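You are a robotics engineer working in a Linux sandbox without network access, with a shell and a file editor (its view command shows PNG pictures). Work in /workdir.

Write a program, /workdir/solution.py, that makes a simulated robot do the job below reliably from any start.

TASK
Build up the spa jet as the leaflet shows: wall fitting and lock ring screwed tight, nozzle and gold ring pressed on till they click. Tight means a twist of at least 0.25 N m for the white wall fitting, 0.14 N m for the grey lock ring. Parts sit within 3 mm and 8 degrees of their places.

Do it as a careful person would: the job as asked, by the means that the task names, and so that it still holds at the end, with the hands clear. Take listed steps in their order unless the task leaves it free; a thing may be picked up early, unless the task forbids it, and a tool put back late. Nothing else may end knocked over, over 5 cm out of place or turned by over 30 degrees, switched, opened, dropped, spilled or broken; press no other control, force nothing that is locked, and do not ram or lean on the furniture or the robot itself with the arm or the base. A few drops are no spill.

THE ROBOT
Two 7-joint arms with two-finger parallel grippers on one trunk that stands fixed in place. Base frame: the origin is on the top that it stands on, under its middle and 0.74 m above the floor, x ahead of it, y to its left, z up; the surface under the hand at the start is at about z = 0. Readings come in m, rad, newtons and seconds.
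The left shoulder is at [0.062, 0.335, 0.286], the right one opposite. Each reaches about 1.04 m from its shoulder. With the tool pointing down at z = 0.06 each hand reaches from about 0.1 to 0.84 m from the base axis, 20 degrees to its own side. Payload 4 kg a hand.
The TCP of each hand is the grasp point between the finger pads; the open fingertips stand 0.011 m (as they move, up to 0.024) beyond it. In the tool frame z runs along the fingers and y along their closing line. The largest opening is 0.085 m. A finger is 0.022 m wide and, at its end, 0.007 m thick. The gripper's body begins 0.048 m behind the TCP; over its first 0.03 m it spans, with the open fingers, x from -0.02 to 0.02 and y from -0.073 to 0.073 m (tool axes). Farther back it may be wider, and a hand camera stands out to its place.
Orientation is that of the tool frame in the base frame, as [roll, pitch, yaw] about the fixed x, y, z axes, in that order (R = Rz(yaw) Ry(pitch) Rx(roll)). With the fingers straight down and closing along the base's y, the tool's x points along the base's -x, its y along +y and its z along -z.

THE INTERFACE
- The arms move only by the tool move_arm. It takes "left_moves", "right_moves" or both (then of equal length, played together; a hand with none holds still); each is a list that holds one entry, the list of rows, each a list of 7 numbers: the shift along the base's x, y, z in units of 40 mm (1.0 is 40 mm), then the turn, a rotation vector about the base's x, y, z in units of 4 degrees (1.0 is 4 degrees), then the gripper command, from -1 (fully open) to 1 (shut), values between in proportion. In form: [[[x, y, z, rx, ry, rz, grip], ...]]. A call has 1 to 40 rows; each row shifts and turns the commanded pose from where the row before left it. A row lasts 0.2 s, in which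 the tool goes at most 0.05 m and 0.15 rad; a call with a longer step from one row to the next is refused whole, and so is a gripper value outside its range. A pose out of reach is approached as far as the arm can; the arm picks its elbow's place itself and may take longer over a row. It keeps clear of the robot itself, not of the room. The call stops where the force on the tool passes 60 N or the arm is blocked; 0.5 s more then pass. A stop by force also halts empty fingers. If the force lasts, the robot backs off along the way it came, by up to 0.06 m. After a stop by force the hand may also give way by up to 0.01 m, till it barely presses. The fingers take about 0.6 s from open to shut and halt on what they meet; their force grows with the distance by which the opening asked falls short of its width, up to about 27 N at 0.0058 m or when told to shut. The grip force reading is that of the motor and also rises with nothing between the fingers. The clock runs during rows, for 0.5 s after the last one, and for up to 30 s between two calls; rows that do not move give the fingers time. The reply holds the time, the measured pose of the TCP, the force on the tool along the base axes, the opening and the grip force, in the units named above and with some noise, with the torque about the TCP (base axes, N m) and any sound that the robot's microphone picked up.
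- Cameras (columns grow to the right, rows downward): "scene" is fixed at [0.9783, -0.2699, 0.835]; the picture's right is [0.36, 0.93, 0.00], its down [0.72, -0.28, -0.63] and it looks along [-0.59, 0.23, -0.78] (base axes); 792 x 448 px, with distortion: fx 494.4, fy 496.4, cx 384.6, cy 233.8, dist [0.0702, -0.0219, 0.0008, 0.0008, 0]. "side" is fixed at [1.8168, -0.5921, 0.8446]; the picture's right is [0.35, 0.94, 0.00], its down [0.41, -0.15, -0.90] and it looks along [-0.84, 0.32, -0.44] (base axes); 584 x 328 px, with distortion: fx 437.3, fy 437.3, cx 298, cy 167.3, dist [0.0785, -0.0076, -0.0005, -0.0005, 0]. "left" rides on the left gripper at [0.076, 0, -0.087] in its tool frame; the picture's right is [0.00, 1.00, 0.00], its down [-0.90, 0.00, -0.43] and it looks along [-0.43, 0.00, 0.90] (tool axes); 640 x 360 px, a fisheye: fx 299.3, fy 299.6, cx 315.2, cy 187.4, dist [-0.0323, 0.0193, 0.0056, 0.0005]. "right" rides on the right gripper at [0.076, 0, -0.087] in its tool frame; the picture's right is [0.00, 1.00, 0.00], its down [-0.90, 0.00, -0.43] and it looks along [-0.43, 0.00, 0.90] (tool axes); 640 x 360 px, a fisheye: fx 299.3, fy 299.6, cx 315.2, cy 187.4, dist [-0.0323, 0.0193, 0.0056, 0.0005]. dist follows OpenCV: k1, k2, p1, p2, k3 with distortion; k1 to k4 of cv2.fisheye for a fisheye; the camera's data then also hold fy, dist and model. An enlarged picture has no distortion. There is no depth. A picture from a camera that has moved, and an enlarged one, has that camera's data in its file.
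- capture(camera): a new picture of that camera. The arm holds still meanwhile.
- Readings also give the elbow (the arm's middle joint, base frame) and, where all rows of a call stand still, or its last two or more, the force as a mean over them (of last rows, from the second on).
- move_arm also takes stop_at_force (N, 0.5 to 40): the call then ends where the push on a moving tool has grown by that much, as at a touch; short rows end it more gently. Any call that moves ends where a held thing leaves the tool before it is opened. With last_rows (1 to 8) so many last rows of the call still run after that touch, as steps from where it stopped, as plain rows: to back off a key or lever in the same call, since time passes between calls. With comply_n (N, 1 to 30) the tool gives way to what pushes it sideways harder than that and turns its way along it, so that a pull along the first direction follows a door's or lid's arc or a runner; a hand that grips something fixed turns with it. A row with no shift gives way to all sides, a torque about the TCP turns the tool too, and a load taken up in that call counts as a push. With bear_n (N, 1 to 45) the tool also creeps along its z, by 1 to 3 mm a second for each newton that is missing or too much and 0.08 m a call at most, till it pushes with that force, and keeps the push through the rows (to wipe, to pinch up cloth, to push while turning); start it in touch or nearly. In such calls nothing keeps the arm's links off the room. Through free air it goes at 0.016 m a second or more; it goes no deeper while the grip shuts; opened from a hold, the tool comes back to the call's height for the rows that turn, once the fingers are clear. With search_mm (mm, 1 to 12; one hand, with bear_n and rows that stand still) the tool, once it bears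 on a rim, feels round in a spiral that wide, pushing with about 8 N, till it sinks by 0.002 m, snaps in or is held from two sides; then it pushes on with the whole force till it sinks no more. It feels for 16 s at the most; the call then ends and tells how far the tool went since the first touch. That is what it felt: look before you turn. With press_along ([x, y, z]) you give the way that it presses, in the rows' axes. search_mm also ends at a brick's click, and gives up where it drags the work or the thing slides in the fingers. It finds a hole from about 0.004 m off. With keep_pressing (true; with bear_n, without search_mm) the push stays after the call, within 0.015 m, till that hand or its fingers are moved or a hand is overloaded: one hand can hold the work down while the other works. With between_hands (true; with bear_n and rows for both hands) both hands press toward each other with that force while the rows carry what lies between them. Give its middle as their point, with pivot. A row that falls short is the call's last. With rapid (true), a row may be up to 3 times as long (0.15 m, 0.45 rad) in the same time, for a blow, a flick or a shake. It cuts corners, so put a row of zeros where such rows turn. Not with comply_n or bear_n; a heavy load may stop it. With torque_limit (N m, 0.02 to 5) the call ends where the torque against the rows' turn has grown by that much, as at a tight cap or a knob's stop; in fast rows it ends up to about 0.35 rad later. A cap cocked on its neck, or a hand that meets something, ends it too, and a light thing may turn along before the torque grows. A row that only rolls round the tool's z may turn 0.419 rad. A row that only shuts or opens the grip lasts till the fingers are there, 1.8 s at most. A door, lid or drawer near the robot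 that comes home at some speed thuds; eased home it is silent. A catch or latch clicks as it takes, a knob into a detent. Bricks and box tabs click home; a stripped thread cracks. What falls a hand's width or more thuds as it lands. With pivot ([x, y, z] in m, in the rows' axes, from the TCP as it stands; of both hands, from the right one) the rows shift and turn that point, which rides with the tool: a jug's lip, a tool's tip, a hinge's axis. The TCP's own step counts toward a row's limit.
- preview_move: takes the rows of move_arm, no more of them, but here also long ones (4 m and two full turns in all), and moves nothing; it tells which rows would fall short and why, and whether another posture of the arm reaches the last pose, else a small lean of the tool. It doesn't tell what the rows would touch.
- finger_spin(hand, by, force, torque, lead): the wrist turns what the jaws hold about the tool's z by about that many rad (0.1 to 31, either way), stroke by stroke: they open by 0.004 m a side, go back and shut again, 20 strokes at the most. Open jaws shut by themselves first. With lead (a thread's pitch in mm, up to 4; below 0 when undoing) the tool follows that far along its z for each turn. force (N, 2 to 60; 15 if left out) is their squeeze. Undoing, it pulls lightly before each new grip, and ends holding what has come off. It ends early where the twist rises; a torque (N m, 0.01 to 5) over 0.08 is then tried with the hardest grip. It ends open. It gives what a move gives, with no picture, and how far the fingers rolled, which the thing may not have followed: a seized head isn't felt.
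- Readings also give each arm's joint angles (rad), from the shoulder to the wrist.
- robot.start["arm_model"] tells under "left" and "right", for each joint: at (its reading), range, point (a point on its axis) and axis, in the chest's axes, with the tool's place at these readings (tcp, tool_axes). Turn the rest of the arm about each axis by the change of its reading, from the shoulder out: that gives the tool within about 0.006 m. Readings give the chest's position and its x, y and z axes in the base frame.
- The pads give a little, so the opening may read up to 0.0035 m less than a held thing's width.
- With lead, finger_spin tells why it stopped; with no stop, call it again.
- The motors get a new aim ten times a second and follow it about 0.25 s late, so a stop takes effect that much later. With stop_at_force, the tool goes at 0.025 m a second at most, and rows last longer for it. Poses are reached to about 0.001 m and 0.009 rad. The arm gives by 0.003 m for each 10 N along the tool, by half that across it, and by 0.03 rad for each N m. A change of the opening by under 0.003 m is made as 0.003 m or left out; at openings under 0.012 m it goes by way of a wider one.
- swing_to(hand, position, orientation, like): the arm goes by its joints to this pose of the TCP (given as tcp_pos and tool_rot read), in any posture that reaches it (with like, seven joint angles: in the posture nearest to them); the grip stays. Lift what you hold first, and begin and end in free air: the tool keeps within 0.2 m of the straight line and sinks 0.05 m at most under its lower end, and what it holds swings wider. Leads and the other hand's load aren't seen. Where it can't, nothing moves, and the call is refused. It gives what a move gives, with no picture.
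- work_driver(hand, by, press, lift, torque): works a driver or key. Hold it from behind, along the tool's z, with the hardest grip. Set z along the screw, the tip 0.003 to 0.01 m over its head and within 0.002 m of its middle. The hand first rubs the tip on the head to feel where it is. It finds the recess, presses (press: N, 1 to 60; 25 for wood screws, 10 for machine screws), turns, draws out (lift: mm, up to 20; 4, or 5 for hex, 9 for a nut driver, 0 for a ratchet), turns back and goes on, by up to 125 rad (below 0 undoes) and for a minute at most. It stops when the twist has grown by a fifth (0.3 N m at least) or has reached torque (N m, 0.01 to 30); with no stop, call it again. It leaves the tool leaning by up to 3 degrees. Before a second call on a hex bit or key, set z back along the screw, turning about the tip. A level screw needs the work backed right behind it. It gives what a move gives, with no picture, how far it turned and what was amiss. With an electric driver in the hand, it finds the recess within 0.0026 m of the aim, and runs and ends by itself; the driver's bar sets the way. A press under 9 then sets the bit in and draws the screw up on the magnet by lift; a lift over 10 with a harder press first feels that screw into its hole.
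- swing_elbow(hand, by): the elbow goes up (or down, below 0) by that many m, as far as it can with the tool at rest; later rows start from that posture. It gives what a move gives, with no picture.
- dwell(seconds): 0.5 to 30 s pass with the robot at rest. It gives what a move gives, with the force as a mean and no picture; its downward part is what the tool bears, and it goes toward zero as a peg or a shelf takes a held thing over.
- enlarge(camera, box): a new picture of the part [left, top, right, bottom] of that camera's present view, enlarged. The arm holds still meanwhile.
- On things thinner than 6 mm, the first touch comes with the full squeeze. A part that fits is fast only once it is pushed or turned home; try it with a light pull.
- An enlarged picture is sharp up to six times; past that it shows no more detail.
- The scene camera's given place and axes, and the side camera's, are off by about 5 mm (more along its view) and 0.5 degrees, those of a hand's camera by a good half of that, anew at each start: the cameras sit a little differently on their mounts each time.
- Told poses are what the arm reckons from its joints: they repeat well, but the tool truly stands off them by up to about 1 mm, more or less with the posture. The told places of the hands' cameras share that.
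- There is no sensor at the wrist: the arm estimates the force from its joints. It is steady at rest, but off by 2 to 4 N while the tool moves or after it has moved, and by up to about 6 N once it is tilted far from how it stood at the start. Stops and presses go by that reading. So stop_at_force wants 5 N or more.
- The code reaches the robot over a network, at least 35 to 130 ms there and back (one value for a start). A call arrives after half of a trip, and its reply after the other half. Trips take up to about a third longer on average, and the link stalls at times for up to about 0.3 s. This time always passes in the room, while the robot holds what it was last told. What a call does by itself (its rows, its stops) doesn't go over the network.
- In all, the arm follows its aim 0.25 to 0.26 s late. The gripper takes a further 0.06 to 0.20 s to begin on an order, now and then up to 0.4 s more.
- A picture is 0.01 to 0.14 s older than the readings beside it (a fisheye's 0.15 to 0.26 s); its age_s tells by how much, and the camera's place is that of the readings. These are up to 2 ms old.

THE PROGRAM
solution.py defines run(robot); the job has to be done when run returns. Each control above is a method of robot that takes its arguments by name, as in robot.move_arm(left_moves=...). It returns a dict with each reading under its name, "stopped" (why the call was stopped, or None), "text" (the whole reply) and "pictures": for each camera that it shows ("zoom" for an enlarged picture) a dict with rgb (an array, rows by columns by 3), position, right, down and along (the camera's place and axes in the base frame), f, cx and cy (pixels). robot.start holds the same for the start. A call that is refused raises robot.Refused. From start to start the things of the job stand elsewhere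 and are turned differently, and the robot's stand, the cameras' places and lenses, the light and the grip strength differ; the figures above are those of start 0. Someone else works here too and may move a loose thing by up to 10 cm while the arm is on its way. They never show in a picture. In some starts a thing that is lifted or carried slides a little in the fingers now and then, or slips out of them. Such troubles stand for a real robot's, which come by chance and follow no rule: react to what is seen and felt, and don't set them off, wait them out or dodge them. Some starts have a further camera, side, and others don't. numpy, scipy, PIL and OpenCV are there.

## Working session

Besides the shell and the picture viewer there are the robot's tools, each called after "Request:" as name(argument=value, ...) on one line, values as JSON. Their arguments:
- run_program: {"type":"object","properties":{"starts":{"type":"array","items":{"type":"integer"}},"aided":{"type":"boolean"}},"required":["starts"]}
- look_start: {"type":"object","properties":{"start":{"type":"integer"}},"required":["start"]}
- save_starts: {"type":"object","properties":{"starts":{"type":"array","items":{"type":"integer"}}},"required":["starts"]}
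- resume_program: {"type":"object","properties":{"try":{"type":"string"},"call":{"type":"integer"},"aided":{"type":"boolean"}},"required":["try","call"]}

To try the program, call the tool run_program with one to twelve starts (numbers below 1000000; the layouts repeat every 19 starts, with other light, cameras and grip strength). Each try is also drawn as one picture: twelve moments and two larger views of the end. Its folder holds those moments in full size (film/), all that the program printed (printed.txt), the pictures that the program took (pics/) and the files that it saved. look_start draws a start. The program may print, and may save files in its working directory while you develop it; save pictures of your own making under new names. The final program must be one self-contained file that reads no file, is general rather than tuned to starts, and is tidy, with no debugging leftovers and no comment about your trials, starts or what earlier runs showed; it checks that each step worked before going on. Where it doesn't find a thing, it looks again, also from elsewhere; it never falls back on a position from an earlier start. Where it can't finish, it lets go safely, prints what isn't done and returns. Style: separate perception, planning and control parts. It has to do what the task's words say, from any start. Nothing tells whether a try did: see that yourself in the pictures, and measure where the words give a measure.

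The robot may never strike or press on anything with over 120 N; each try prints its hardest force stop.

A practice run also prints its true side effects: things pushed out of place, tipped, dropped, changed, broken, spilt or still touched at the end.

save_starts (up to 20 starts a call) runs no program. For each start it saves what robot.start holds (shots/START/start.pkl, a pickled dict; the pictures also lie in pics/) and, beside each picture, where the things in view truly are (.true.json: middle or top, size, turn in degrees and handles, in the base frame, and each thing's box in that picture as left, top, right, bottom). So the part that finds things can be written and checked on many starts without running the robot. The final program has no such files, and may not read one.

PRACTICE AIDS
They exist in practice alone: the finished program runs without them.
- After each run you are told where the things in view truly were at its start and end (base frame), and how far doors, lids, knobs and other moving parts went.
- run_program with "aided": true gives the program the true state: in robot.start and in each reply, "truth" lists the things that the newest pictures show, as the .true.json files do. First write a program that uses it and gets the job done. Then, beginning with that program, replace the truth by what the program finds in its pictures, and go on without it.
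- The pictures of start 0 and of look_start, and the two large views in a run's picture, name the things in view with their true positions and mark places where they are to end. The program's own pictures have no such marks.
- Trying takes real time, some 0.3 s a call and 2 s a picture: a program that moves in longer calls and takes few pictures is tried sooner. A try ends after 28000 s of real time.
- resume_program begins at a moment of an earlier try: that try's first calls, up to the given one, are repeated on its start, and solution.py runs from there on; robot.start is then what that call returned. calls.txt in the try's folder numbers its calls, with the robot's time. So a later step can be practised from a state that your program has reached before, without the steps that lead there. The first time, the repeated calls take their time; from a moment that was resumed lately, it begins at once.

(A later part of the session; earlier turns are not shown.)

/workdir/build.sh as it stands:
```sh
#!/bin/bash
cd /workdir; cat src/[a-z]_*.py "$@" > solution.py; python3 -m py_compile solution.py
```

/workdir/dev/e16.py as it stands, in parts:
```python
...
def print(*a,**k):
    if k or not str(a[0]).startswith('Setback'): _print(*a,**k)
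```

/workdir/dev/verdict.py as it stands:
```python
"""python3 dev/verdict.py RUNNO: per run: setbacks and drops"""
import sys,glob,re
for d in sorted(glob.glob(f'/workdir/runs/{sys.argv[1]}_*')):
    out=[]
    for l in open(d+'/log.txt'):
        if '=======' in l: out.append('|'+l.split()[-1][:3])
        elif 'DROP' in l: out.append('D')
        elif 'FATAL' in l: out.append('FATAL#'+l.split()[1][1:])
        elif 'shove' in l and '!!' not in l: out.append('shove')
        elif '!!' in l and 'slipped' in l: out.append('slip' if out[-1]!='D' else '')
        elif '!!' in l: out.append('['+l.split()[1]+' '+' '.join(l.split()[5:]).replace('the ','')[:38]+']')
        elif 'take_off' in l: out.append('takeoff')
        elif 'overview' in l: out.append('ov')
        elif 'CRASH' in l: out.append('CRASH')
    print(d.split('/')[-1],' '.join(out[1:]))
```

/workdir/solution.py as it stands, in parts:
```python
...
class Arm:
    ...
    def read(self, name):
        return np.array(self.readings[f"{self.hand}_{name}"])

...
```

```bash
cd /workdir; python3 dev/verdict.py 047; awk '/=== fitting/{f=1} /=== seat/{f=0} f{print}' runs/047_start410/log.txt | cut -c1-230; grep -h finger_spin runs/047*/log.txt | sed -E "s/.*finger_spin //; s/F \[[^]]*\]//; s/the twist at the wrist rose to the torque asked for/TIGHT/" | cut -c1-150
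```

```text
047_start401 |noz |gas |fit |sea |eye ov |loc |gol
047_start402 |noz |gas |fit |sea |eye |loc |gol
047_start403 |noz |gas |fit |sea |eye |loc |gol
047_start404 |noz |gas |fit |sea |eye |loc |gol
047_start405 |noz [#75 nozzle has been moved] |noz |gas |fit |sea |eye |loc |gol
047_start406 |noz |gas |fit |sea |eye |loc |gol
047_start407 |noz slip |noz |gas |fit |sea |eye |loc |gol
047_start408 |noz |gas |fit |sea [#172 seat has been moved] |sea |eye |loc |gol
047_start409 |noz |gas |fit |sea |eye |loc |gol
047_start410 |noz |gas |fit [#153 fitting has not come tight] |fit |sea slip |sea |eye |loc |gol
047_start411 |noz |gas |fit |sea |eye |loc |gol
047_start412 |noz |gas |fit |sea ov |eye |loc |gol
 197.2 #119 add =========== fitting
 201.0 #120   hover right [475.8 -178.8] 0.075 yaw0 lean0
 201.0 #122    measure g25/28 fitting foot[478.2 -175.8 0.0] tilt0.0 err[-1.8 0.2 -0.6] ttilt0 q0.80
 206.2 #125    measure g26/29 fitting foot[478.1 -176.0 0.2] tilt0.0 err[-1.9 0.0 -0.4] ttilt0 q0.85
 212.9 #131    measure g27/30 fitting foot[478.2 -176.0 0.1] tilt0.0 err[-1.8 -0.0 -0.5] ttilt0 q0.88
 215.8 #134    measure g28/31 fitting foot[478.0 -175.3 0.1] tilt0.2 err[-2.0 -0.3 -0.5] ttilt0 q0.87
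 217.9 #135   pick right yaw0 lean0 w56.8 held[-0.3 0.5 32.7] lean_up0.2
 221.3 #137    choose1 g29/32 fitting foot[598.2 -15.3 106.5] tilt0.7 err[-1.8 -0.5 -0.1] ttilt1 q0.86 moved [0.2 -0.0 0.1]
 221.3 #137    choose9 g29/33 body foot[598.2 -16.1 -0.2] tilt0.0 q0.66 moved [-0.1 -0.5 -0.2]
 228.5 #142   feel_down touch=True foot[598.7 -16.4 82.9]
 228.5 #142   insert axis[598.2 -16.1 -0.2] q[ 0.2  1.  -0.8  1.   0.7  1.3  2.2]
 303.9 #152      finger_spin {'by': 28.16, 'torque': 0.34} p [599.2 -16.8 110.5] F [0.3, 1.1, -0.9] w 0.0708  {'fingers rolled': 17.977, 'strokes': 6}
 320.5 #153      finger_spin {'by': 14.54, 'torque': 0.34} p [601.0 -14.7 117.1] F [-0.8, -0.2, 0.3] w 0.0408 the grip shut on nothing {'fingers rolled': 0.0, 'strokes': 0}
 320.5 #153   !! screw Trouble the fitting has not come tight
 323.1 #155 add =========== fitting
 326.3 #158    choose7 g30/34 fitting foot[598.4 -16.2 74.6] tilt0.3 err[-1.5 -0.1 -0.0] ttilt0 q0.88 moved [0.2 -0.0 1.1]
 326.3 #158   look_on_body right fitting foot[598.4 -16.2 74.6] tilt0.3 err[-1.5 -0.1 -0.0] ttilt0
 418.4 #194      finger_spin {'by': -8.0} p [599.0 -16.7 112.3] F [1.2, -2.2, 0.2] w 0.07  {'fingers rolled': -7.994, 'strokes': 4}
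 467.2 #201      finger_spin {'by': 20.37, 'torque': 0.34} p [599.3 -16.4 109.3] F [0.2, 0.6, 0.0] w 0.0696 the twist at the wrist rose to the torque asked for {'fingers rolled': 8.622, 'strokes': 5}
 472.7 #206    choose7 g31/35 fitting foot[598.1 -16.3 73.9] tilt0.3 err[-1.8 -0.3 0.3] ttilt0 q0.84 moved [-0.1 -0.2 0.4]
 472.7 #206   look_on_body right fitting foot[598.1 -16.3 73.9] tilt0.3 err[-1.8 -0.3 0.3] ttilt0
{'by': 27.63, 'torque': 0.34} p [333.8 49.6 109.8]  w 0.0713  {'fingers rolled': 15.533, 'strokes': 6}
{'by': 14.64, 'torque': 0.34} p [333.9 49.8 108.0]  w 0.0713 TIGHT {'fingers rolled': 3.368, 'strokes': 4}
{'by': 25.98, 'torque': 0.2} p [333.9 49.2 129.0]  w 0.0739  {'fingers rolled': 17.977, 'strokes': 6}
{'by': 14.67, 'torque': 0.2} p [334.4 50.2 128.7]  w 0.0737 TIGHT {'fingers rolled': 0.541, 'strokes': 2}
{'by': 27.47, 'torque': 0.34} p [333.9 -49.7 109.4]  w 0.0707  {'fingers rolled': 17.977, 'strokes': 6}
{'by': 13.43, 'torque': 0.34} p [333.9 -50.2 109.0]  w 0.0703 TIGHT {'fingers rolled': 0.733, 'strokes': 2}
{'by': 26.3, 'torque': 0.2} p [334.8 -49.5 128.4]  w 0.0718  {'fingers rolled': 16.755, 'strokes': 6}
{'by': 13.11, 'torque': 0.2} p [334.1 -50.3 128.1]  w 0.0718 TIGHT {'fingers rolled': 2.094, 'strokes': 3}
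{'by': 29.53, 'torque': 0.34} p [500.4 -16.0 111.4]  w 0.0707  {'fingers rolled': 15.882, 'strokes': 6}
{'by': 19.69, 'torque': 0.34} p [499.6 -16.0 110.7]  w 0.0707 TIGHT {'fingers rolled': 2.496, 'strokes': 3}
{'by': 24.41, 'torque': 0.2} p [499.4 -15.7 129.5]  w 0.0735  {'fingers rolled': 13.788, 'strokes': 5}
{'by': 16.24, 'torque': 0.2} p [499.8 -15.5 129.2]  w 0.0735 TIGHT {'fingers rolled': 4.712, 'strokes': 4}
{'by': 27.46, 'torque': 0.34} p [599.2 -15.9 109.9]  w 0.0691  {'fingers rolled': 16.232, 'strokes': 6}
{'by': 14.69, 'torque': 0.34} p [599.9 -15.6 108.8]  w 0.0691 TIGHT {'fingers rolled': 2.496, 'strokes': 3}
{'by': 24.73, 'torque': 0.2} p [600.1 -16.4 129.3]  w 0.0716  {'fingers rolled': 12.915, 'strokes': 5}
{'by': 15.73, 'torque': 0.2} p [600.5 -15.9 126.8]  w 0.0716 TIGHT {'fingers rolled': 5.794, 'strokes': 4}
{'by': 28.54, 'torque': 0.34} p [283.5 -0.8 110.1]  w 0.0708  {'fingers rolled': 13.788, 'strokes': 5}
{'by': 14.93, 'torque': 0.34} p [283.2 0.0 109.2]  w 0.0704 TIGHT {'fingers rolled': 5.166, 'strokes': 4}
{'by': 24.91, 'torque': 0.2} p [283.9 -0.2 126.4]  w 0.0728  {'fingers rolled': 16.755, 'strokes': 6}
{'by': 10.87, 'torque': 0.2} p [283.9 -0.1 125.6]  w 0.0724 TIGHT {'fingers rolled': 1.972, 'strokes': 3}
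{'by': 28.05, 'torque': 0.34} p [333.7 -50.8 109.5]  w 0.071  {'fingers rolled': 17.977, 'strokes': 6}
{'by': 12.76, 'torque': 0.34} p [333.6 -51.5 109.8]  w 0.0717 TIGHT {'fingers rolled': 1.03, 'strokes': 2}
{'by': 26.39, 'torque': 0.2} p [333.7 -50.8 128.6]  w 0.0736  {'fingers rolled': 15.533, 'strokes': 6}
{'by': 14.03, 'torque': 0.2} p [333.8 -50.1 128.0]  w 0.0736 TIGHT {'fingers rolled': 3.159, 'strokes': 4}
{'by': 29.41, 'torque': 0.34} p [284.1 -100.1 110.9]  w 0.0708  {'fingers rolled': 14.312, 'strokes': 6}
{'by': 16.64, 'torque': 0.34} p [283.9 -99.9 109.3]  w 0.0708 TIGHT {'fingers rolled': 4.276, 'strokes': 4}
{'by': 26.59, 'torque': 0.2} p [283.9 -100.2 127.9]  w 0.0739  {'fingers rolled': 15.359, 'strokes': 6}
{'by': 14.03, 'torque': 0.2} p [283.7 -100.2 126.3]  w 0.0739 TIGHT {'fingers rolled': 3.334, 'strokes': 4}
{'by': 27.48, 'torque': 0.34} p [450.4 -17.4 107.8]  w 0.0712  {'fingers rolled': 17.977, 'strokes': 6}
{'by': 9.26, 'torque': 0.34} p [450.3 -18.0 108.8]  w 0.0707 TIGHT {'fingers rolled': 0.785, 'strokes': 2}
{'by': 25.95, 'torque': 0.2} p [450.1 -16.1 129.4]  w 0.0728  {'fingers rolled': 14.312, 'strokes': 6}
{'by': 18.0, 'torque': 0.2} p [450.3 -16.2 128.0]  w 0.0728 TIGHT {'fingers rolled': 4.276, 'strokes': 4}
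{'by': 28.48, 'torque': 0.34} p [334.6 -150.3 110.8]  w 0.0707  {'fingers rolled': 15.708, 'strokes': 6}
{'by': 14.86, 'torque': 0.34} p [333.7 -149.5 109.8]  w 0.0704 TIGHT {'fingers rolled': 3.299, 'strokes': 4}
{'by': 24.73, 'torque': 0.2} p [334.2 -149.9 127.4]  w 0.0733  {'fingers rolled': 17.802, 'strokes': 6}
{'by': 9.44, 'torque': 0.2} p [334.2 -150.1 126.7]  w 0.0733 TIGHT {'fingers rolled': 0.733, 'strokes': 2}
{'by': 28.16, 'torque': 0.34} p [599.2 -16.8 110.5]  w 0.0708  {'fingers rolled': 17.977, 'strokes': 6}
{'by': 14.54, 'torque': 0.34} p [601.0 -14.7 117.1]  w 0.0408 the grip shut on nothing {'fingers rolled': 0.0, 'strokes': 0}
{'by': -8.0} p [599.0 -16.7 112.3]  w 0.07  {'fingers rolled': -7.994, 'strokes': 4}
{'by': 20.37, 'torque': 0.34} p [599.3 -16.4 109.3]  w 0.0696 TIGHT {'fingers rolled': 8.622, 'strokes': 5}
{'by': 24.56, 'torque': 0.2} p [599.3 -16.3 129.9]  w 0.0732  {'fingers rolled': 14.137, 'strokes': 6}
{'by': 15.56, 'torque': 0.2} p [599.6 -16.5 129.4]  w 0.0736 TIGHT {'fingers rolled': 4.276, 'strokes': 4}
{'by': 27.38, 'torque': 0.34} p [499.6 -16.7 110.2]  w 0.0696  {'fingers rolled': 15.359, 'strokes': 6}
{'by': 15.24, 'torque': 0.34} p [500.1 -16.4 108.7]  w 0.0691 TIGHT {'fingers rolled': 3.368, 'strokes': 4}
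{'by': 25.19, 'torque': 0.2} p [499.4 -16.8 130.3]  w 0.0732  {'fingers rolled': 13.788, 'strokes': 5}
{'by': 15.77, 'torque': 0.2} p [499.9 -16.9 129.2]  w 0.0732 TIGHT {'fingers rolled': 4.712, 'strokes': 4}
{'by': 28.16, 'torque': 0.34} p [334.2 -50.8 111.7]  w 0.0708  {'fingers rolled': 14.486, 'strokes': 6}
{'by': 18.74, 'torque': 0.34} p [334.0 -50.8 110.4]  w 0.0705 TIGHT {'fingers rolled': 4.555, 'strokes': 4}
{'by': 25.51, 'torque': 0.2} p [333.9 -50.4 127.1]  w 0.0737  {'fingers rolled': 17.802, 'strokes': 6}
{'by': 11.69, 'torque': 0.2} p [334.0 -50.6 127.3]  w 0.0737 TIGHT {'fingers rolled': 0.716, 'strokes': 2}
```

```bash
cd /workdir; ./build.sh; python3 - <<'EOF'
import ast,re,collections
s=open('solution.py').read(); t=ast.parse(s)
defs=[]
for n in ast.walk(t):
    if isinstance(n,(ast.FunctionDef,ast.ClassDef)): defs.append(n.name)
for n in t.body:
    if isinstance(n,ast.Assign):
        for x in ast.walk(n.targets[0]):
            if isinstance(x,ast.Name): defs.append(x.id)
for d in defs:
    if len(re.findall(r'\b'+d+r'\b',s))<2: print('unused',d)
# unused locals / args
for f in ast.walk(t):
    if isinstance(f,ast.FunctionDef):
        st={x.id for x in ast.walk(f) if isinstance(x,ast.Name) and isinstance(x.ctx,ast.Store)}|{a.arg for a in f.args.args}
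        ld={x.id for x in ast.walk(f) if isinstance(x,ast.Name) and isinstance(x.ctx,ast.Load)}
        u=st-ld-{'_','self'}
        if u: print(f.name,u)
L=s.split('\n'); print(len(L),collections.Counter(min(len(l)//5*5,135) for l in L if len(l)>=115))
print(sum(len(l)>120 for l in L))
EOF
```

```text
2275 Counter({115: 51, 120: 25, 125: 23, 130: 4})
46
```

```bash
cd /workdir; awk 'length>120 {print FILENAME":"FNR": "$0}' src/*.py; ./build.sh dev/hook.py
```

```text
src/b_models.py:84:     "gold": Shape([(25.5, 0), (28.9, 0), (28.75, 11.9), (27.6, 15.1), (15, 18.2), (12.6, 16.9), (12.6, 11.6), (25.5, 11.6)],
src/b_models.py:183:     """The gap between balls and a solid, from how far their middles lie beyond it in directions square to each other."""
src/b_models.py:203:     return gap_to_solid(balls, np.hypot(balls[..., 0] - centre[0], balls[..., 1] - centre[1]) - radius, balls[..., 2] - height)
src/b_models.py:262:         gaps += [gap_to_box(balls, place, *box) - 0.003 for name, (place, box) in self.supports.items() if name not in ignore]
src/c_perception.py:218:                  (lattice([margin - length, length - margin], [margin - width, -0.025, 0.025, width - margin], [height]),
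src/c_perception.py:238:     patterns = [[(lattice([-0.04 + margin, -0.012, 0.012, 0.04 - margin], [margin - 0.018, 0.018 - margin], [0.008]), (WOOD, GOLD)),
src/c_perception.py:357:         rest = find_rest(views, np.vstack([around(spot, 0.012, 0.004) for spot in (place, scene.rest) if spot is not None]))
src/c_perception.py:365:         if name != leave_out and share_showing([view], thing.middle + ring(0.6 * thing.shape.radius, 0, 12), [TABLE]) > 0.85:
src/c_perception.py:410:         points, directions = thing.foot + points @ axes.T, directions @ axes.T / np.linalg.norm(directions, axis=1)[:, None]
src/c_perception.py:416:             probes = ((points[seen] - solid.foot) @ solid.axes)[:, None] + steps[:, None] * (rays[seen] @ solid.axes)[:, None]
src/c_perception.py:419:             seen[seen] = ~self.jaws.contains(points[seen, None] + (1.4 * far[:, None] - far[0]) * rays[seen, None]).any(1)
src/c_perception.py:423:         return points[seen], pixels[seen], along[:, ::-1] * [1, -1] / np.maximum(np.linalg.norm(along, axis=1), 1e-9)[:, None]
src/c_perception.py:427:         small = cv2.GaussianBlur(cv2.resize(self.image, None, fx=scale, fy=scale, interpolation=cv2.INTER_AREA), (0, 0), 0.6)
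src/c_perception.py:458:         values = cv2.remap(self.image, probes[..., 0], probes[..., 1], cv2.INTER_LINEAR, borderMode=cv2.BORDER_REPLICATE)
src/c_perception.py:484:                 step = np.linalg.solve((slopes.T * weights) @ slopes + np.eye(len(step)), (slopes.T * weights) @ offsets - amounts)
src/c_perception.py:543:                 guesses.append(thing.shifted((eye - point) * [1, 1, 0] * (thing.middle[2] - point[2]) / (eye[2] - point[2])))
src/d_planning.py:153:         near_things, near_robot = self.hand_room(poses, balls, ignore), self.robot_room(hand, postures, poses, balls, other)
src/d_planning.py:166:                 postures, miss = self.chains[hand].follow(np.tile(self.first_postures[hand], (fine.sum(), 1)), poses[fine], 12)
src/d_planning.py:167:                 rooms, margins, strains = self.judge(hand, postures, poses[fine], balls, self.chains[other].column_balls(), ())
src/d_planning.py:168:                 least[fine] = np.minimum(least[fine], np.where((miss < 0.002) & (rooms > 0) & (margins > 0.1), strains, 4))
src/d_planning.py:209:             if min(self.scene.room(moving).min(), (moving[..., 2] - moving[..., 3]).min(), gap_to_balls(moving, fixed).min(),
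src/d_planning.py:234:         length, ends = np.linalg.norm(stretch, axis=1), np.linalg.norm(self.stretch(hand, np.array([pose, goal[0]])), axis=1)
src/d_planning.py:320:     return pose_at([*point[:2], max(point[2] - 0.008, clear)], yaw, lean, [low_side, side * GASKET_WALL, fingertip_reach(width)])
src/d_planning.py:328:         poses = [pose_at(thing.at(tip_height), yaw, 0, [0, side * GASKET_WALL, fingertip_reach(width)]) for side in sides]
src/d_planning.py:414:         for height, yaw, lean in lattice(np.arange(thing.bottom + 0.002, highest, 0.003), scene.body[2] + YAWS[::2], LEANS):
src/d_planning.py:417:                 strokes.append([shifted(begin, (thing.top + 0.015 - height) * UP), begin, shifted(begin, (length + 0.01) * way)])
src/d_planning.py:431:     room = np.minimum(scene.room(balls), gap_to_balls(balls, np.vstack([MAST_BALLS, [[*at[:2], 0, 0.1] for at in shoulders]])))
src/d_planning.py:464:         next_poses = np.concatenate([placed(poses, places), poses[:, 3:] + np.array(places)[:, None, 2:] * [1, 0]], axis=2)
src/e_control.py:217:         poses = [pose for start, end in legs for pose in ([(start + end) / 2, end] if abs(end[3] - start[3]) > 3 else [end])]
src/e_control.py:261:             if (opening or 0) > arm.opening + 0.002 and self.planner.hand_room(arm.pose[None], hand_balls(opening), ())[0] < 0:
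src/e_control.py:264:             routes = {arm: self.route(arm, goals, opening=opening, alone=not self.other(arm).parked, **options) for arm in arms}
src/f_job.py:19:         views = [self.bench.view(pictures[arm.hand], arm) for arm in self.bench.arms] + [self.bench.view(pictures["scene"])]
src/f_job.py:73:             goals = [[pose_at(flange, side * (yaw + offset) * DEG, 0, [0, 0, distance])] for offset in (0, -20, 20, -40, 40)]
src/f_job.py:103:         goals = [[pose_at([*place[:2], max(place[2], 0.025)], yaw, lean, [0, 0, distance])] for lean, yaw in zip(leans, yaws)]
src/f_job.py:111:         """Measures a part at a place that the hand is over, and checks its colour in the view. Gives the part or None."""
src/f_job.py:115:         fits = [gauge.measure(gauge.search(resting_guesses(name, place, level), 0.014), resting_freedoms) for level in levels]
src/f_job.py:220:         arm, (above, begin, end), _ = self.bench.go(self.bench.calibrated, strokes, 0.0, ignore=[thing.name], penalties=penalties)
src/f_job.py:228:         ignore = [thing.name] + [name for name, (_, box) in self.scene.supports.items() if thing.bottom > box[2] - 0.003]
src/f_job.py:244:         guesses = [guess for guess in [thing, *gauge.search([thing], 0.005)] if np.linalg.norm(guess.foot - thing.foot) < 0.005]
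src/f_job.py:314:             seen, quality = gauge.choose(guesses, held_freedoms(thing.name, axes, 0.7, 1.2, 4), np.abs(changes) @ [0.002, 0.01])
src/f_job.py:327:         goals = [[shifted(set_down_pose(arm.held, *choice, tilt), height * UP) for height in (0.03, 0.005)] for choice in choices]
src/f_job.py:336:         body_room = room_above_table(np.array([ball for ball in hand_balls(arm.opening) if ball[3] > 0.01]), arm.pose[None])
src/f_job.py:414:             if top > entered + 0.01 and not arm.move(foot_at(entered + 0.006, yaw), speed=0.025, settle=0, stop_at_force=6):
src/f_job.py:423:         """Closes the jaws on a part that sits askew on the body: the way that it is off, then across. They stay closed."""
src/f_job.py:520:             other = gauge.measure(gauge.search(guesses, 0.014, 8), lambda _: freedoms(shifts=(2, 2, 2), turns=(5, 5, 0)))
src/f_job.py:531:         return math.hypot(*miss[:2]) < 0.0025 and miss[2] < 0.0028 and thing.tilt < min(6 * DEG, 0.0015 / thing.shape.radius)
```

Request:
run_program(starts=[413,414,415,416,417,418,419,420,421,422,423,424], aided=true)

```text
start 413: the program ran to its end; ended at 673 s after 337 calls; force stops 0; side effects: none; picture: runs/048_start413/film.png
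truly, at the start (base frame, m): black gasket middle [0.296, -0.171, 0.011], turned -26.0 degrees; red ball seat middle [0.752, 0.113, 0.009], turned 98.0 degrees; silver eyeball middle [0.577, 0.107, 0.021], turned 133.0 degrees; blue nozzle middle [0.308, -0.01, 0.009], turned 1.0 degrees; white wall fitting middle [0.549, -0.128, 0.018], turned 119.0 degrees; grey lock ring middle [0.868, -0.123, 0.015], turned -153.0 degrees; gold face ring middle [0.691, -0.165, 0.009], turned 30.0 degrees; spa jet leaflet middle [0.586, 0.261, 0.133], turned -4.0 degrees; gasket rest middle [0.296, -0.171, 0.004], turned -26.0 degrees; jet parts block middle [0.41, -0.016, 0.008], turned 0.0 degrees
truly, at the end (base frame, m): black gasket middle [0.6, -0.017, 0.087], turned -30.0 degrees; red ball seat middle [0.601, -0.016, 0.104], turned 88.0 degrees; silver eyeball middle [0.601, -0.016, 0.122], turned 130.0 degrees; blue nozzle middle [0.6, -0.016, 0.072], turned -169.0 degrees; white wall fitting middle [0.6, -0.016, 0.091], turned 113.0 degrees; grey lock ring middle [0.6, -0.016, 0.112], turned -124.0 degrees; gold face ring middle [0.6, -0.016, 0.124], turned 30.0 degrees
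Setback: the seat slipped out of the fingers
The spa jet is built up.

start 414: the program ran to its end; ended at 739 s after 330 calls; force stops 0; side effects: none; picture: runs/048_start414/film.png
truly, at the start (base frame, m): black gasket middle [0.304, 0.252, 0.011], turned -84.0 degrees; red ball seat middle [0.378, -0.437, 0.009], turned 32.0 degrees; silver eyeball middle [0.228, 0.25, 0.021], turned -113.0 degrees; blue nozzle middle [0.433, -0.071, 0.009], turned 63.0 degrees; white wall fitting middle [0.184, 0.182, 0.018], turned 171.0 degrees; grey lock ring middle [0.22, -0.214, 0.015], turned 159.0 degrees; gold face ring middle [0.419, -0.28, 0.009], turned 53.0 degrees; spa jet leaflet middle [0.622, 0.015, 0.133], turned -74.0 degrees; jet parts block middle [0.334, 0.14, 0.008], turned -90.0 degrees; gasket rest middle [0.304, 0.252, 0.004], turned -84.0 degrees
truly, at the end (base frame, m): black gasket middle [0.334, -0.051, 0.087], turned -102.0 degrees; red ball seat middle [0.334, -0.05, 0.104], turned 33.0 degrees; silver eyeball middle [0.334, -0.049, 0.122], turned -113.0 degrees; blue nozzle middle [0.334, -0.05, 0.072], turned -85.0 degrees; white wall fitting middle [0.334, -0.05, 0.091], turned 163.0 degrees; grey lock ring middle [0.334, -0.05, 0.112], turned 168.0 degrees; gold face ring middle [0.334, -0.05, 0.124], turned 52.0 degrees
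Setback: the nozzle has been moved
Setback: the nozzle slipped out of the fingers
The spa jet is built up.

start 415: the program ran to its end; ended at 743 s after 360 calls; force stops 0; side effects: none; picture: runs/048_start415/film.png
truly, at the start (base frame, m): black gasket middle [0.28, -0.003, 0.011], turned -5.0 degrees; red ball seat middle [0.978, 0.06, 0.009], turned 103.0 degrees; silver eyeball middle [0.299, -0.178, 0.021], turned 68.0 degrees; blue nozzle middle [0.623, 0.071, 0.009], turned -107.0 degrees; white wall fitting middle [0.568, -0.192, 0.018], turned 1.0 degrees; grey lock ring middle [0.51, 0.077, 0.015], turned 45.0 degrees; gold face ring middle [0.906, 0.044, 0.009], turned 164.0 degrees; jet parts block middle [0.41, -0.016, 0.008], turned 0.0 degrees; gasket rest middle [0.28, -0.003, 0.004], turned -5.0 degrees; spa jet leaflet middle [0.611, 0.239, 0.133], turned 2.0 degrees
truly, at the end (base frame, m): black gasket middle [0.6, -0.015, 0.087], turned -1.0 degrees; red ball seat middle [0.6, -0.016, 0.104], turned 134.0 degrees; silver eyeball middle [0.6, -0.016, 0.122], turned 68.0 degrees; blue nozzle middle [0.6, -0.016, 0.072], turned 81.0 degrees; white wall fitting middle [0.6, -0.016, 0.092], turned -2.0 degrees; grey lock ring middle [0.6, -0.016, 0.112], turned 46.0 degrees; gold face ring middle [0.6, -0.016, 0.124], turned -75.0 degrees
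The spa jet is built up.

start 416: the program ran to its end; ended at 664 s after 313 calls; force stops 0; side effects: none; picture: runs/048_start416/film.png
truly, at the start (base frame, m): black gasket middle [0.121, -0.051, 0.011], turned -10.0 degrees; red ball seat middle [0.704, 0.08, 0.009], turned 99.0 degrees; silver eyeball middle [0.46, 0.108, 0.021], turned -116.0 degrees; blue nozzle middle [0.127, 0.045, 0.009], turned -11.0 degrees; white wall fitting middle [0.41, -0.142, 0.018], turned -82.0 degrees; grey lock ring middle [0.761, -0.141, 0.015], turned -68.0 degrees; gold face ring middle [0.528, -0.221, 0.009], turned -155.0 degrees; spa jet leaflet middle [0.541, 0.265, 0.133], turned 1.0 degrees; jet parts block middle [0.26, -0.016, 0.008], turned 0.0 degrees; gasket rest middle [0.121, -0.051, 0.004], turned -10.0 degrees
truly, at the end (base frame, m): black gasket middle [0.45, -0.016, 0.086], turned -10.0 degrees; red ball seat middle [0.45, -0.015, 0.104], turned 100.0 degrees; silver eyeball middle [0.45, -0.016, 0.122], turned -116.0 degrees; blue nozzle middle [0.45, -0.016, 0.072], turned 29.0 degrees; white wall fitting middle [0.45, -0.016, 0.091], turned -92.0 degrees; grey lock ring middle [0.45, -0.016, 0.112], turned -65.0 degrees; gold face ring middle [0.45, -0.016, 0.124], turned -155.0 degrees
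Setback: stopped in row 2 (left hand): the arm was blocked (upper arm on something outside); the commanded pose is now the measured one
The spa jet is built up.

start 417: the program ran to its end; ended at 759 s after 351 calls; force stops 0; side effects: none; picture: runs/048_start417/film.png
truly, at the start (base frame, m): black gasket middle [0.204, 0.366, 0.011], turned -108.0 degrees; red ball seat middle [0.042, -0.148, 0.009], turned -141.0 degrees; silver eyeball middle [0.316, 0.318, 0.021], turned 78.0 degrees; blue nozzle middle [0.314, -0.051, 0.009], turned -31.0 degrees; white wall fitting middle [0.059, 0.121, 0.018], turned 58.0 degrees; grey lock ring middle [0.287, -0.118, 0.015], turned 102.0 degrees; gold face ring middle [0.204, -0.363, 0.009], turned 169.0 degrees; spa jet leaflet middle [0.514, -0.044, 0.133], turned -100.0 degrees; jet parts block middle [0.234, 0.24, 0.008], turned -90.0 degrees; gasket rest middle [0.204, 0.366, 0.004], turned -108.0 degrees
truly, at the end (base frame, m): black gasket middle [0.234, 0.051, 0.087], turned -118.0 degrees; red ball seat middle [0.235, 0.05, 0.104], turned 137.0 degrees; silver eyeball middle [0.235, 0.05, 0.122], turned -5.0 degrees; blue nozzle middle [0.234, 0.05, 0.073], turned 83.0 degrees; white wall fitting middle [0.234, 0.05, 0.091], turned 56.0 degrees; grey lock ring middle [0.234, 0.05, 0.112], turned 26.0 degrees; gold face ring middle [0.234, 0.05, 0.124], turned 170.0 degrees
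The spa jet is built up.

start 418: the program ran to its end; ended at 694 s after 328 calls; force stops 0; side effects: none; picture: runs/048_start418/film.png
truly, at the start (base frame, m): black gasket middle [0.157, -0.121, 0.011], turned 10.0 degrees; red ball seat middle [0.501, -0.16, 0.009], turned -139.0 degrees; silver eyeball middle [0.382, -0.119, 0.021], turned 43.0 degrees; blue nozzle middle [0.396, 0.126, 0.009], turned -115.0 degrees; white wall fitting middle [0.156, 0.074, 0.018], turned -98.0 degrees; grey lock ring middle [0.631, 0.025, 0.015], turned 102.0 degrees; gold face ring middle [0.726, -0.006, 0.009], turned 83.0 degrees; spa jet leaflet middle [0.498, 0.283, 0.133], turned 6.0 degrees; jet parts block middle [0.26, -0.016, 0.008], turned 0.0 degrees
truly, at the end (base frame, m): black gasket middle [0.45, -0.016, 0.087], turned 3.0 degrees; red ball seat middle [0.45, -0.016, 0.104], turned -137.0 degrees; silver eyeball middle [0.45, -0.016, 0.122], turned 43.0 degrees; blue nozzle middle [0.45, -0.016, 0.072], turned -60.0 degrees; white wall fitting middle [0.45, -0.016, 0.091], turned -101.0 degrees; grey lock ring middle [0.45, -0.016, 0.112], turned 106.0 degrees; gold face ring middle [0.45, -0.016, 0.124], turned 8.0 degrees
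Setback: the fitting has been moved
The spa jet is built up.

start 419: the program ran to its end; ended at 757 s after 360 calls; force stops 0; side effects: none; picture: runs/048_start419/film.png
truly, at the start (base frame, m): black gasket middle [0.144, 0.258, 0.011], turned -96.0 degrees; red ball seat middle [0.396, 0.116, 0.009], turned 67.0 degrees; silver eyeball middle [0.241, -0.136, 0.021], turned -42.0 degrees; blue nozzle middle [0.462, 0.298, 0.009], turned -80.0 degrees; white wall fitting middle [0.339, 0.299, 0.018], turned 74.0 degrees; grey lock ring middle [0.311, -0.198, 0.015], turned 19.0 degrees; gold face ring middle [0.06, -0.217, 0.009], turned 84.0 degrees; spa jet leaflet middle [0.577, 0.01, 0.133], turned -103.0 degrees; jet parts block middle [0.284, 0.19, 0.008], turned -90.0 degrees
truly, at the end (base frame, m): black gasket middle [0.284, 0.0, 0.087], turned -107.0 degrees; red ball seat middle [0.284, -0.001, 0.104], turned 76.0 degrees; silver eyeball middle [0.284, -0.001, 0.122], turned -43.0 degrees; blue nozzle middle [0.284, 0.0, 0.073], turned 86.0 degrees; white wall fitting middle [0.284, 0.0, 0.091], turned 64.0 degrees; grey lock ring middle [0.284, 0.0, 0.112], turned 20.0 degrees; gold face ring middle [0.284, 0.0, 0.124], turned 160.0 degrees
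The spa jet is built up.

start 420: the program ran to its end; ended at 606 s after 291 calls; force stops 0; side effects: none; picture: runs/048_start420/film.png
truly, at the start (base frame, m): black gasket middle [0.174, 0.272, 0.011], turned -71.0 degrees; red ball seat middle [0.155, -0.025, 0.009], turned -178.0 degrees; silver eyeball middle [0.417, -0.054, 0.021], turned -28.0 degrees; blue nozzle middle [0.457, 0.334, 0.009], turned -151.0 degrees; white wall fitting middle [0.422, 0.098, 0.018], turned 12.0 degrees; grey lock ring middle [0.209, 0.038, 0.015], turned 86.0 degrees; gold face ring middle [0.362, -0.357, 0.009], turned 27.0 degrees; spa jet leaflet middle [0.607, 0.121, 0.133], turned -88.0 degrees; jet parts block middle [0.334, 0.24, 0.008], turned -90.0 degrees; gasket rest middle [0.174, 0.272, 0.004], turned -71.0 degrees
truly, at the end (base frame, m): black gasket middle [0.334, 0.05, 0.087], turned -70.0 degrees; red ball seat middle [0.334, 0.05, 0.104], turned -178.0 degrees; silver eyeball middle [0.334, 0.05, 0.122], turned -27.0 degrees; blue nozzle middle [0.334, 0.049, 0.072], turned -2.0 degrees; white wall fitting middle [0.334, 0.05, 0.091], turned 3.0 degrees; grey lock ring middle [0.334, 0.05, 0.112], turned 91.0 degrees; gold face ring middle [0.334, 0.05, 0.124], turned 27.0 degrees
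The spa jet is built up.

start 421: the program ran to its end; ended at 683 s after 323 calls; force stops 0; side effects: none; picture: runs/048_start421/film.png
truly, at the start (base frame, m): black gasket middle [0.203, 0.225, 0.011], turned -100.0 degrees; red ball seat middle [0.211, -0.15, 0.009], turned -6.0 degrees; silver eyeball middle [0.387, -0.195, 0.021], turned 89.0 degrees; blue nozzle middle [0.228, -0.072, 0.009], turned -9.0 degrees; white wall fitting middle [0.391, 0.291, 0.018], turned -56.0 degrees; grey lock ring middle [0.422, -0.018, 0.015], turned -49.0 degrees; gold face ring middle [0.328, -0.278, 0.009], turned 98.0 degrees; spa jet leaflet middle [0.627, -0.095, 0.133], turned -107.0 degrees; jet parts block middle [0.334, 0.14, 0.008], turned -90.0 degrees; gasket rest middle [0.203, 0.225, 0.004], turned -100.0 degrees
truly, at the end (base frame, m): black gasket middle [0.334, -0.05, 0.087], turned -105.0 degrees; red ball seat middle [0.333, -0.05, 0.104], turned -6.0 degrees; silver eyeball middle [0.333, -0.05, 0.122], turned 88.0 degrees; blue nozzle middle [0.334, -0.05, 0.073], turned -113.0 degrees; white wall fitting middle [0.334, -0.05, 0.091], turned -57.0 degrees; grey lock ring middle [0.334, -0.05, 0.112], turned -56.0 degrees; gold face ring middle [0.334, -0.05, 0.124], turned 98.0 degrees
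Setback: the lock slipped out of the fingers
The spa jet is built up.

start 422: the program ran to its end; ended at 647 s after 333 calls; force stops 0; side effects: none; picture: runs/048_start422/film.png
truly, at the start (base frame, m): black gasket middle [0.26, -0.188, 0.011], turned -26.0 degrees; red ball seat middle [0.871, -0.02, 0.009], turned 150.0 degrees; silver eyeball middle [0.395, -0.14, 0.021], turned 23.0 degrees; blue nozzle middle [0.582, -0.132, 0.009], turned -120.0 degrees; white wall fitting middle [0.213, 0.089, 0.018], turned -62.0 degrees; grey lock ring middle [0.699, -0.035, 0.015], turned 65.0 degrees; gold face ring middle [0.665, -0.149, 0.009], turned -166.0 degrees; spa jet leaflet middle [0.512, 0.264, 0.133], turned 9.0 degrees; gasket rest middle [0.26, -0.188, 0.004], turned -26.0 degrees; jet parts block middle [0.31, -0.016, 0.008], turned 0.0 degrees
truly, at the end (base frame, m): black gasket middle [0.5, -0.016, 0.087], turned -26.0 degrees; red ball seat middle [0.499, -0.016, 0.104], turned 45.0 degrees; silver eyeball middle [0.499, -0.016, 0.122], turned 23.0 degrees; blue nozzle middle [0.5, -0.016, 0.072], turned 71.0 degrees; white wall fitting middle [0.5, -0.016, 0.091], turned -72.0 degrees; grey lock ring middle [0.5, -0.016, 0.112], turned 72.0 degrees; gold face ring middle [0.5, -0.016, 0.124], turned -165.0 degrees
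The spa jet is built up.

start 423: the program ran to its end; ended at 752 s after 394 calls; force stops 0; side effects: none; picture: runs/048_start423/film.png
truly, at the start (base frame, m): black gasket middle [0.27, 0.037, 0.011], turned -17.0 degrees; red ball seat middle [0.657, -0.133, 0.009], turned 99.0 degrees; silver eyeball middle [0.423, -0.136, 0.021], turned -21.0 degrees; blue nozzle middle [0.529, 0.064, 0.009], turned 8.0 degrees; white wall fitting middle [0.281, 0.14, 0.018], turned 102.0 degrees; grey lock ring middle [0.787, -0.061, 0.015], turned -165.0 degrees; gold face ring middle [0.927, -0.148, 0.009], turned 70.0 degrees; jet parts block middle [0.41, -0.016, 0.008], turned 0.0 degrees; gasket rest middle [0.27, 0.037, 0.004], turned -17.0 degrees; spa jet leaflet middle [0.73, 0.218, 0.133], turned -8.0 degrees
truly, at the end (base frame, m): black gasket middle [0.601, -0.015, 0.087], turned -28.0 degrees; red ball seat middle [0.601, -0.016, 0.104], turned 101.0 degrees; silver eyeball middle [0.601, -0.016, 0.122], turned -17.0 degrees; blue nozzle middle [0.6, -0.016, 0.072], turned -82.0 degrees; white wall fitting middle [0.6, -0.016, 0.091], turned 96.0 degrees; grey lock ring middle [0.6, -0.016, 0.112], turned 170.0 degrees; gold face ring middle [0.6, -0.016, 0.124], turned 131.0 degrees
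Setback: the nozzle slipped out of the fingers
The spa jet is built up.

start 424: the program ran to its end; ended at 735 s after 366 calls; force stops 0; side effects: none; picture: runs/048_start424/film.png
truly, at the start (base frame, m): black gasket middle [0.293, 0.298, 0.011], turned -114.0 degrees; red ball seat middle [0.376, -0.085, 0.009], turned -76.0 degrees; silver eyeball middle [0.154, 0.29, 0.021], turned 2.0 degrees; blue nozzle middle [0.383, -0.015, 0.009], turned -141.0 degrees; white wall fitting middle [0.394, 0.097, 0.018], turned 153.0 degrees; grey lock ring middle [0.166, -0.004, 0.015], turned 144.0 degrees; gold face ring middle [0.252, -0.339, 0.009], turned 2.0 degrees; spa jet leaflet middle [0.585, 0.031, 0.133], turned -79.0 degrees; gasket rest middle [0.293, 0.298, 0.004], turned -114.0 degrees; jet parts block middle [0.284, 0.19, 0.008], turned -90.0 degrees
truly, at the end (base frame, m): black gasket middle [0.283, 0.0, 0.087], turned -114.0 degrees; red ball seat middle [0.283, 0.0, 0.104], turned -78.0 degrees; silver eyeball middle [0.283, 0.0, 0.122], turned 34.0 degrees; blue nozzle middle [0.284, 0.0, 0.072], turned 83.0 degrees; white wall fitting middle [0.284, 0.0, 0.091], turned 146.0 degrees; grey lock ring middle [0.284, 0.0, 0.112], turned 146.0 degrees; gold face ring middle [0.284, 0.0, 0.124], turned 2.0 degrees
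The spa jet is built up.
```

```bash
cd /workdir; python3 dev/verdict.py 048; grep -n -B10 -A8 "blocked" runs/048_start416/log.txt | cut -c1-240 | head -50; grep -l "blocked" runs/*/log.txt runs/*/printed.txt; ls runs/048_start416 runs/048_start416/film
```

```text
048_start413 |noz |gas |fit |sea slip |sea |eye |loc |gol
048_start414 |noz [#42 nozzle has been moved] |noz slip |noz ov |gas |fit |sea |eye |loc |gol
048_start415 |noz |gas |fit |sea |eye |loc |gol
048_start416 |noz [#48 stopped in row 2 (left hand): arm was ] |noz |gas |fit |sea |eye |loc |gol
048_start417 |noz |gas |fit |sea |eye |loc |gol
048_start418 |noz |gas |fit [#130 fitting has been moved] |fit |sea |eye |loc |gol
048_start419 |noz |gas |fit |sea |eye |loc |gol
048_start420 |noz |gas |fit |sea |eye |loc |gol
048_start421 |noz |gas |fit |sea |eye |loc slip |loc |gol
048_start422 |noz |gas |fit |sea |eye |loc |gol
048_start423 |noz slip |noz ov |gas |fit |sea |eye |loc |gol
048_start424 |noz |gas |fit |sea |eye |loc |gol
4-  49.0 #23 unwind right [ 1.2  0.3  2.3  1.6 -1.6  1.5 -1.7]
5-  58.2 #28   unwind right True [-0.4 -0.1  0.2  1.6 -1.3  1.1 -1.8]
6-  77.2 #40   calibrate left [-1.8 -1.8 -3.7 2.5 2.4 1.2] [449.5 -16.4 0.0]
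7-  77.2 #40 add =========== nozzle
8-  82.3 #41   hover left [125.4 45.3] 0.075 yaw-150 lean0
9-  82.3 #43    measure g9/8 nozzle foot[109.4 47.9 8.8] tilt91.9 err[-1.0 -0.6 -0.8] ttilt90 q0.77
10-  82.3 #43    measure g9/9 nozzle foot[109.4 47.9 8.7] tilt92.0 err[-1.0 -0.6 -0.9] ttilt90 q0.78
11-  96.0 #45      move_arm {} p [157.9 39.3 59.9] F [-3.1, 0.7, 2.2] w 0.0283  {'the left upper arm leant on something, up to 20 N': ''}
12-  96.0 #46    measure g10/10 nozzle foot[109.8 47.6 9.3] tilt92.6 err[-0.6 -0.9 -0.5] ttilt90 q0.86
13-  98.1 #47      move_arm {} p [153.9 39.7 31.4] F [-1.5, -1.8, 0.9] w 0.0283  {'the left upper arm leant on something, up to 53 N': ''}
14: 100.0 #48      move_arm {} p [154.2 40.1 28.8] F [-1.5, -1.0, -0.6] w 0.0283 stopped in row 2 (left hand): the arm was blocked (upper arm on something outside); the commanded pose is now the measured one {'the left upper arm leant on so
15: 100.0 #48   !! move Trouble stopped in row 2 (left hand): the arm was blocked (upper arm on something outside); the commanded pose is now the measured one
16- 102.2 #50 add =========== nozzle
17- 107.9 #52   hover left [126.0 44.4] 0.075 yaw-0 lean0
18- 107.9 #54    measure g11/11 nozzle foot[109.5 47.8 8.8] tilt90.2 err[-0.8 -0.6 -0.3] ttilt90 q0.95
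19- 115.6 #57    measure g12/12 nozzle foot[109.7 47.7 9.7] tilt92.5 err[-0.7 -0.8 -0.1] ttilt90 q0.84
20- 119.9 #61    measure g13/13 nozzle foot[110.1 47.5 10.0] tilt92.6 err[-0.2 -0.8 0.2] ttilt90 q0.87
21- 122.2 #64    measure g14/14 nozzle foot[110.0 47.7 10.4] tilt93.0 err[-0.4 -0.7 0.5] ttilt90 q0.85
22- 124.2 #65   pick left yaw-12 lean-45 w12.3 held[15.6 0.4 39.9] lean_up47.8
23- 133.4 #67    choose1 g15/15 nozzle foot[204.9 -180.2 29.1] tilt0.3 err[-1.1 -1.3 0.1] ttilt2 q0.93 moved [-1.3 -0.6 0.2]
runs/029_start5/log.txt
runs/048_start416/log.txt
runs/006_start0/printed.txt
runs/048_start416/printed.txt
runs/048_start416:
calls.txt
film
film.png
fits.pkl
g
log.txt
pics
printed.txt
solution.py

runs/048_start416/film:
00_0s.png
01_29s.png
02_55s.png
03_82s.png
04_108s.png
05_141s.png
06_168s.png
07_210s.png
08_266s.png
09_401s.png
10_555s.png
11_664s.png
```

View /workdir/runs/048_start416/film.png

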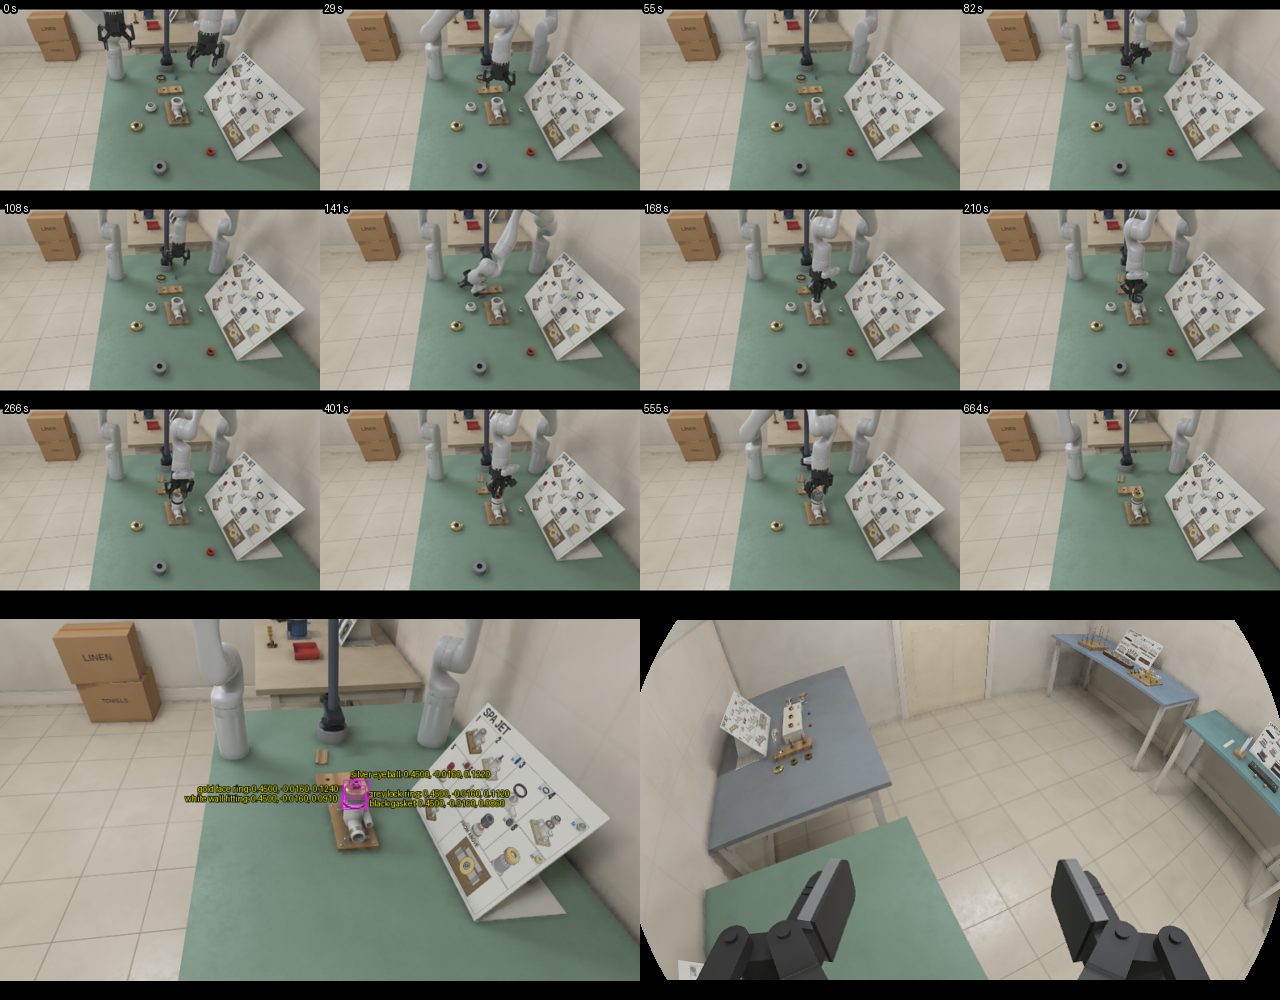

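```bash
cd /workdir; grep -c "leant on" runs/*/log.txt | grep -v ":0"; grep -h "leant on" runs/*/log.txt | cut -c1-330; head -3 runs/048_start416/log.txt | cut -c1-200; ls runs/048_start416/pics | head -30; sed -n 40,50p runs/048_start416/calls.txt
```

```text
runs/029_start5/log.txt:1
runs/048_start416/log.txt:3
 148.6 #85      swing_to {} p [598.6 130.9 798.8] F [1.4, 0.0, 0.0] w 0.0 stopped (left hand): the arm was blocked (upper arm on something outside); the commanded pose is now the measured one {'the left upper arm leant on something, up to 60 N': '', 'hardest press of base, trunk or arm so far': '54 N', 'stops so far': 1}
  96.0 #45      move_arm {} p [157.9 39.3 59.9] F [-3.1, 0.7, 2.2] w 0.0283  {'the left upper arm leant on something, up to 20 N': ''}
  98.1 #47      move_arm {} p [153.9 39.7 31.4] F [-1.5, -1.8, 0.9] w 0.0283  {'the left upper arm leant on something, up to 53 N': ''}
 100.0 #48      move_arm {} p [154.2 40.1 28.8] F [-1.5, -1.0, -0.6] w 0.0283 stopped in row 2 (left hand): the arm was blocked (upper arm on something outside); the commanded pose is now the measured one {'the left upper arm leant on something, up to 64 N': ''}
  22.3 #10   overview 4
  22.3 #10   survey body[ 0.449 -0.017  0.015] seat[705.1 79.9] nozzle[125.4 45.3] gold[528.0 -223.2] gasket[121.5 -51.2] fitting[408.8 -141.7] lock[767.6 -146.9] eyeball[458.5 108.8]
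  42.9 #22   calibrate right [0.4 -2.2 2.8 -0.1 4.4 1.9] [450.2 -16.1 0.0]
000_left.json
000_left.png
000_right.json
000_right.png
000_scene.json
000_scene.png
000_side.json
000_side.png
004_left.json
004_left.png
006_left.json
006_left.png
010_right.json
010_right.png
013_right.json
013_right.png
016_zoom.json
016_zoom.png
017_right.json
017_right.png
019_zoom.json
019_zoom.png
020_right.json
020_right.png
023_zoom.json
023_zoom.png
024_right.json
024_right.png
027_zoom.json
027_zoom.png
40 78.1 s capture
41 82.3 s move_arm
42 82.4 s capture
43 82.6 s enlarge
44 87.8 s move_arm
45 96.0 s move_arm
46 96.0 s enlarge
47 98.1 s move_arm
48 100.0 s move_arm
49 100.8 s move_arm
50 102.2 s move_arm
```

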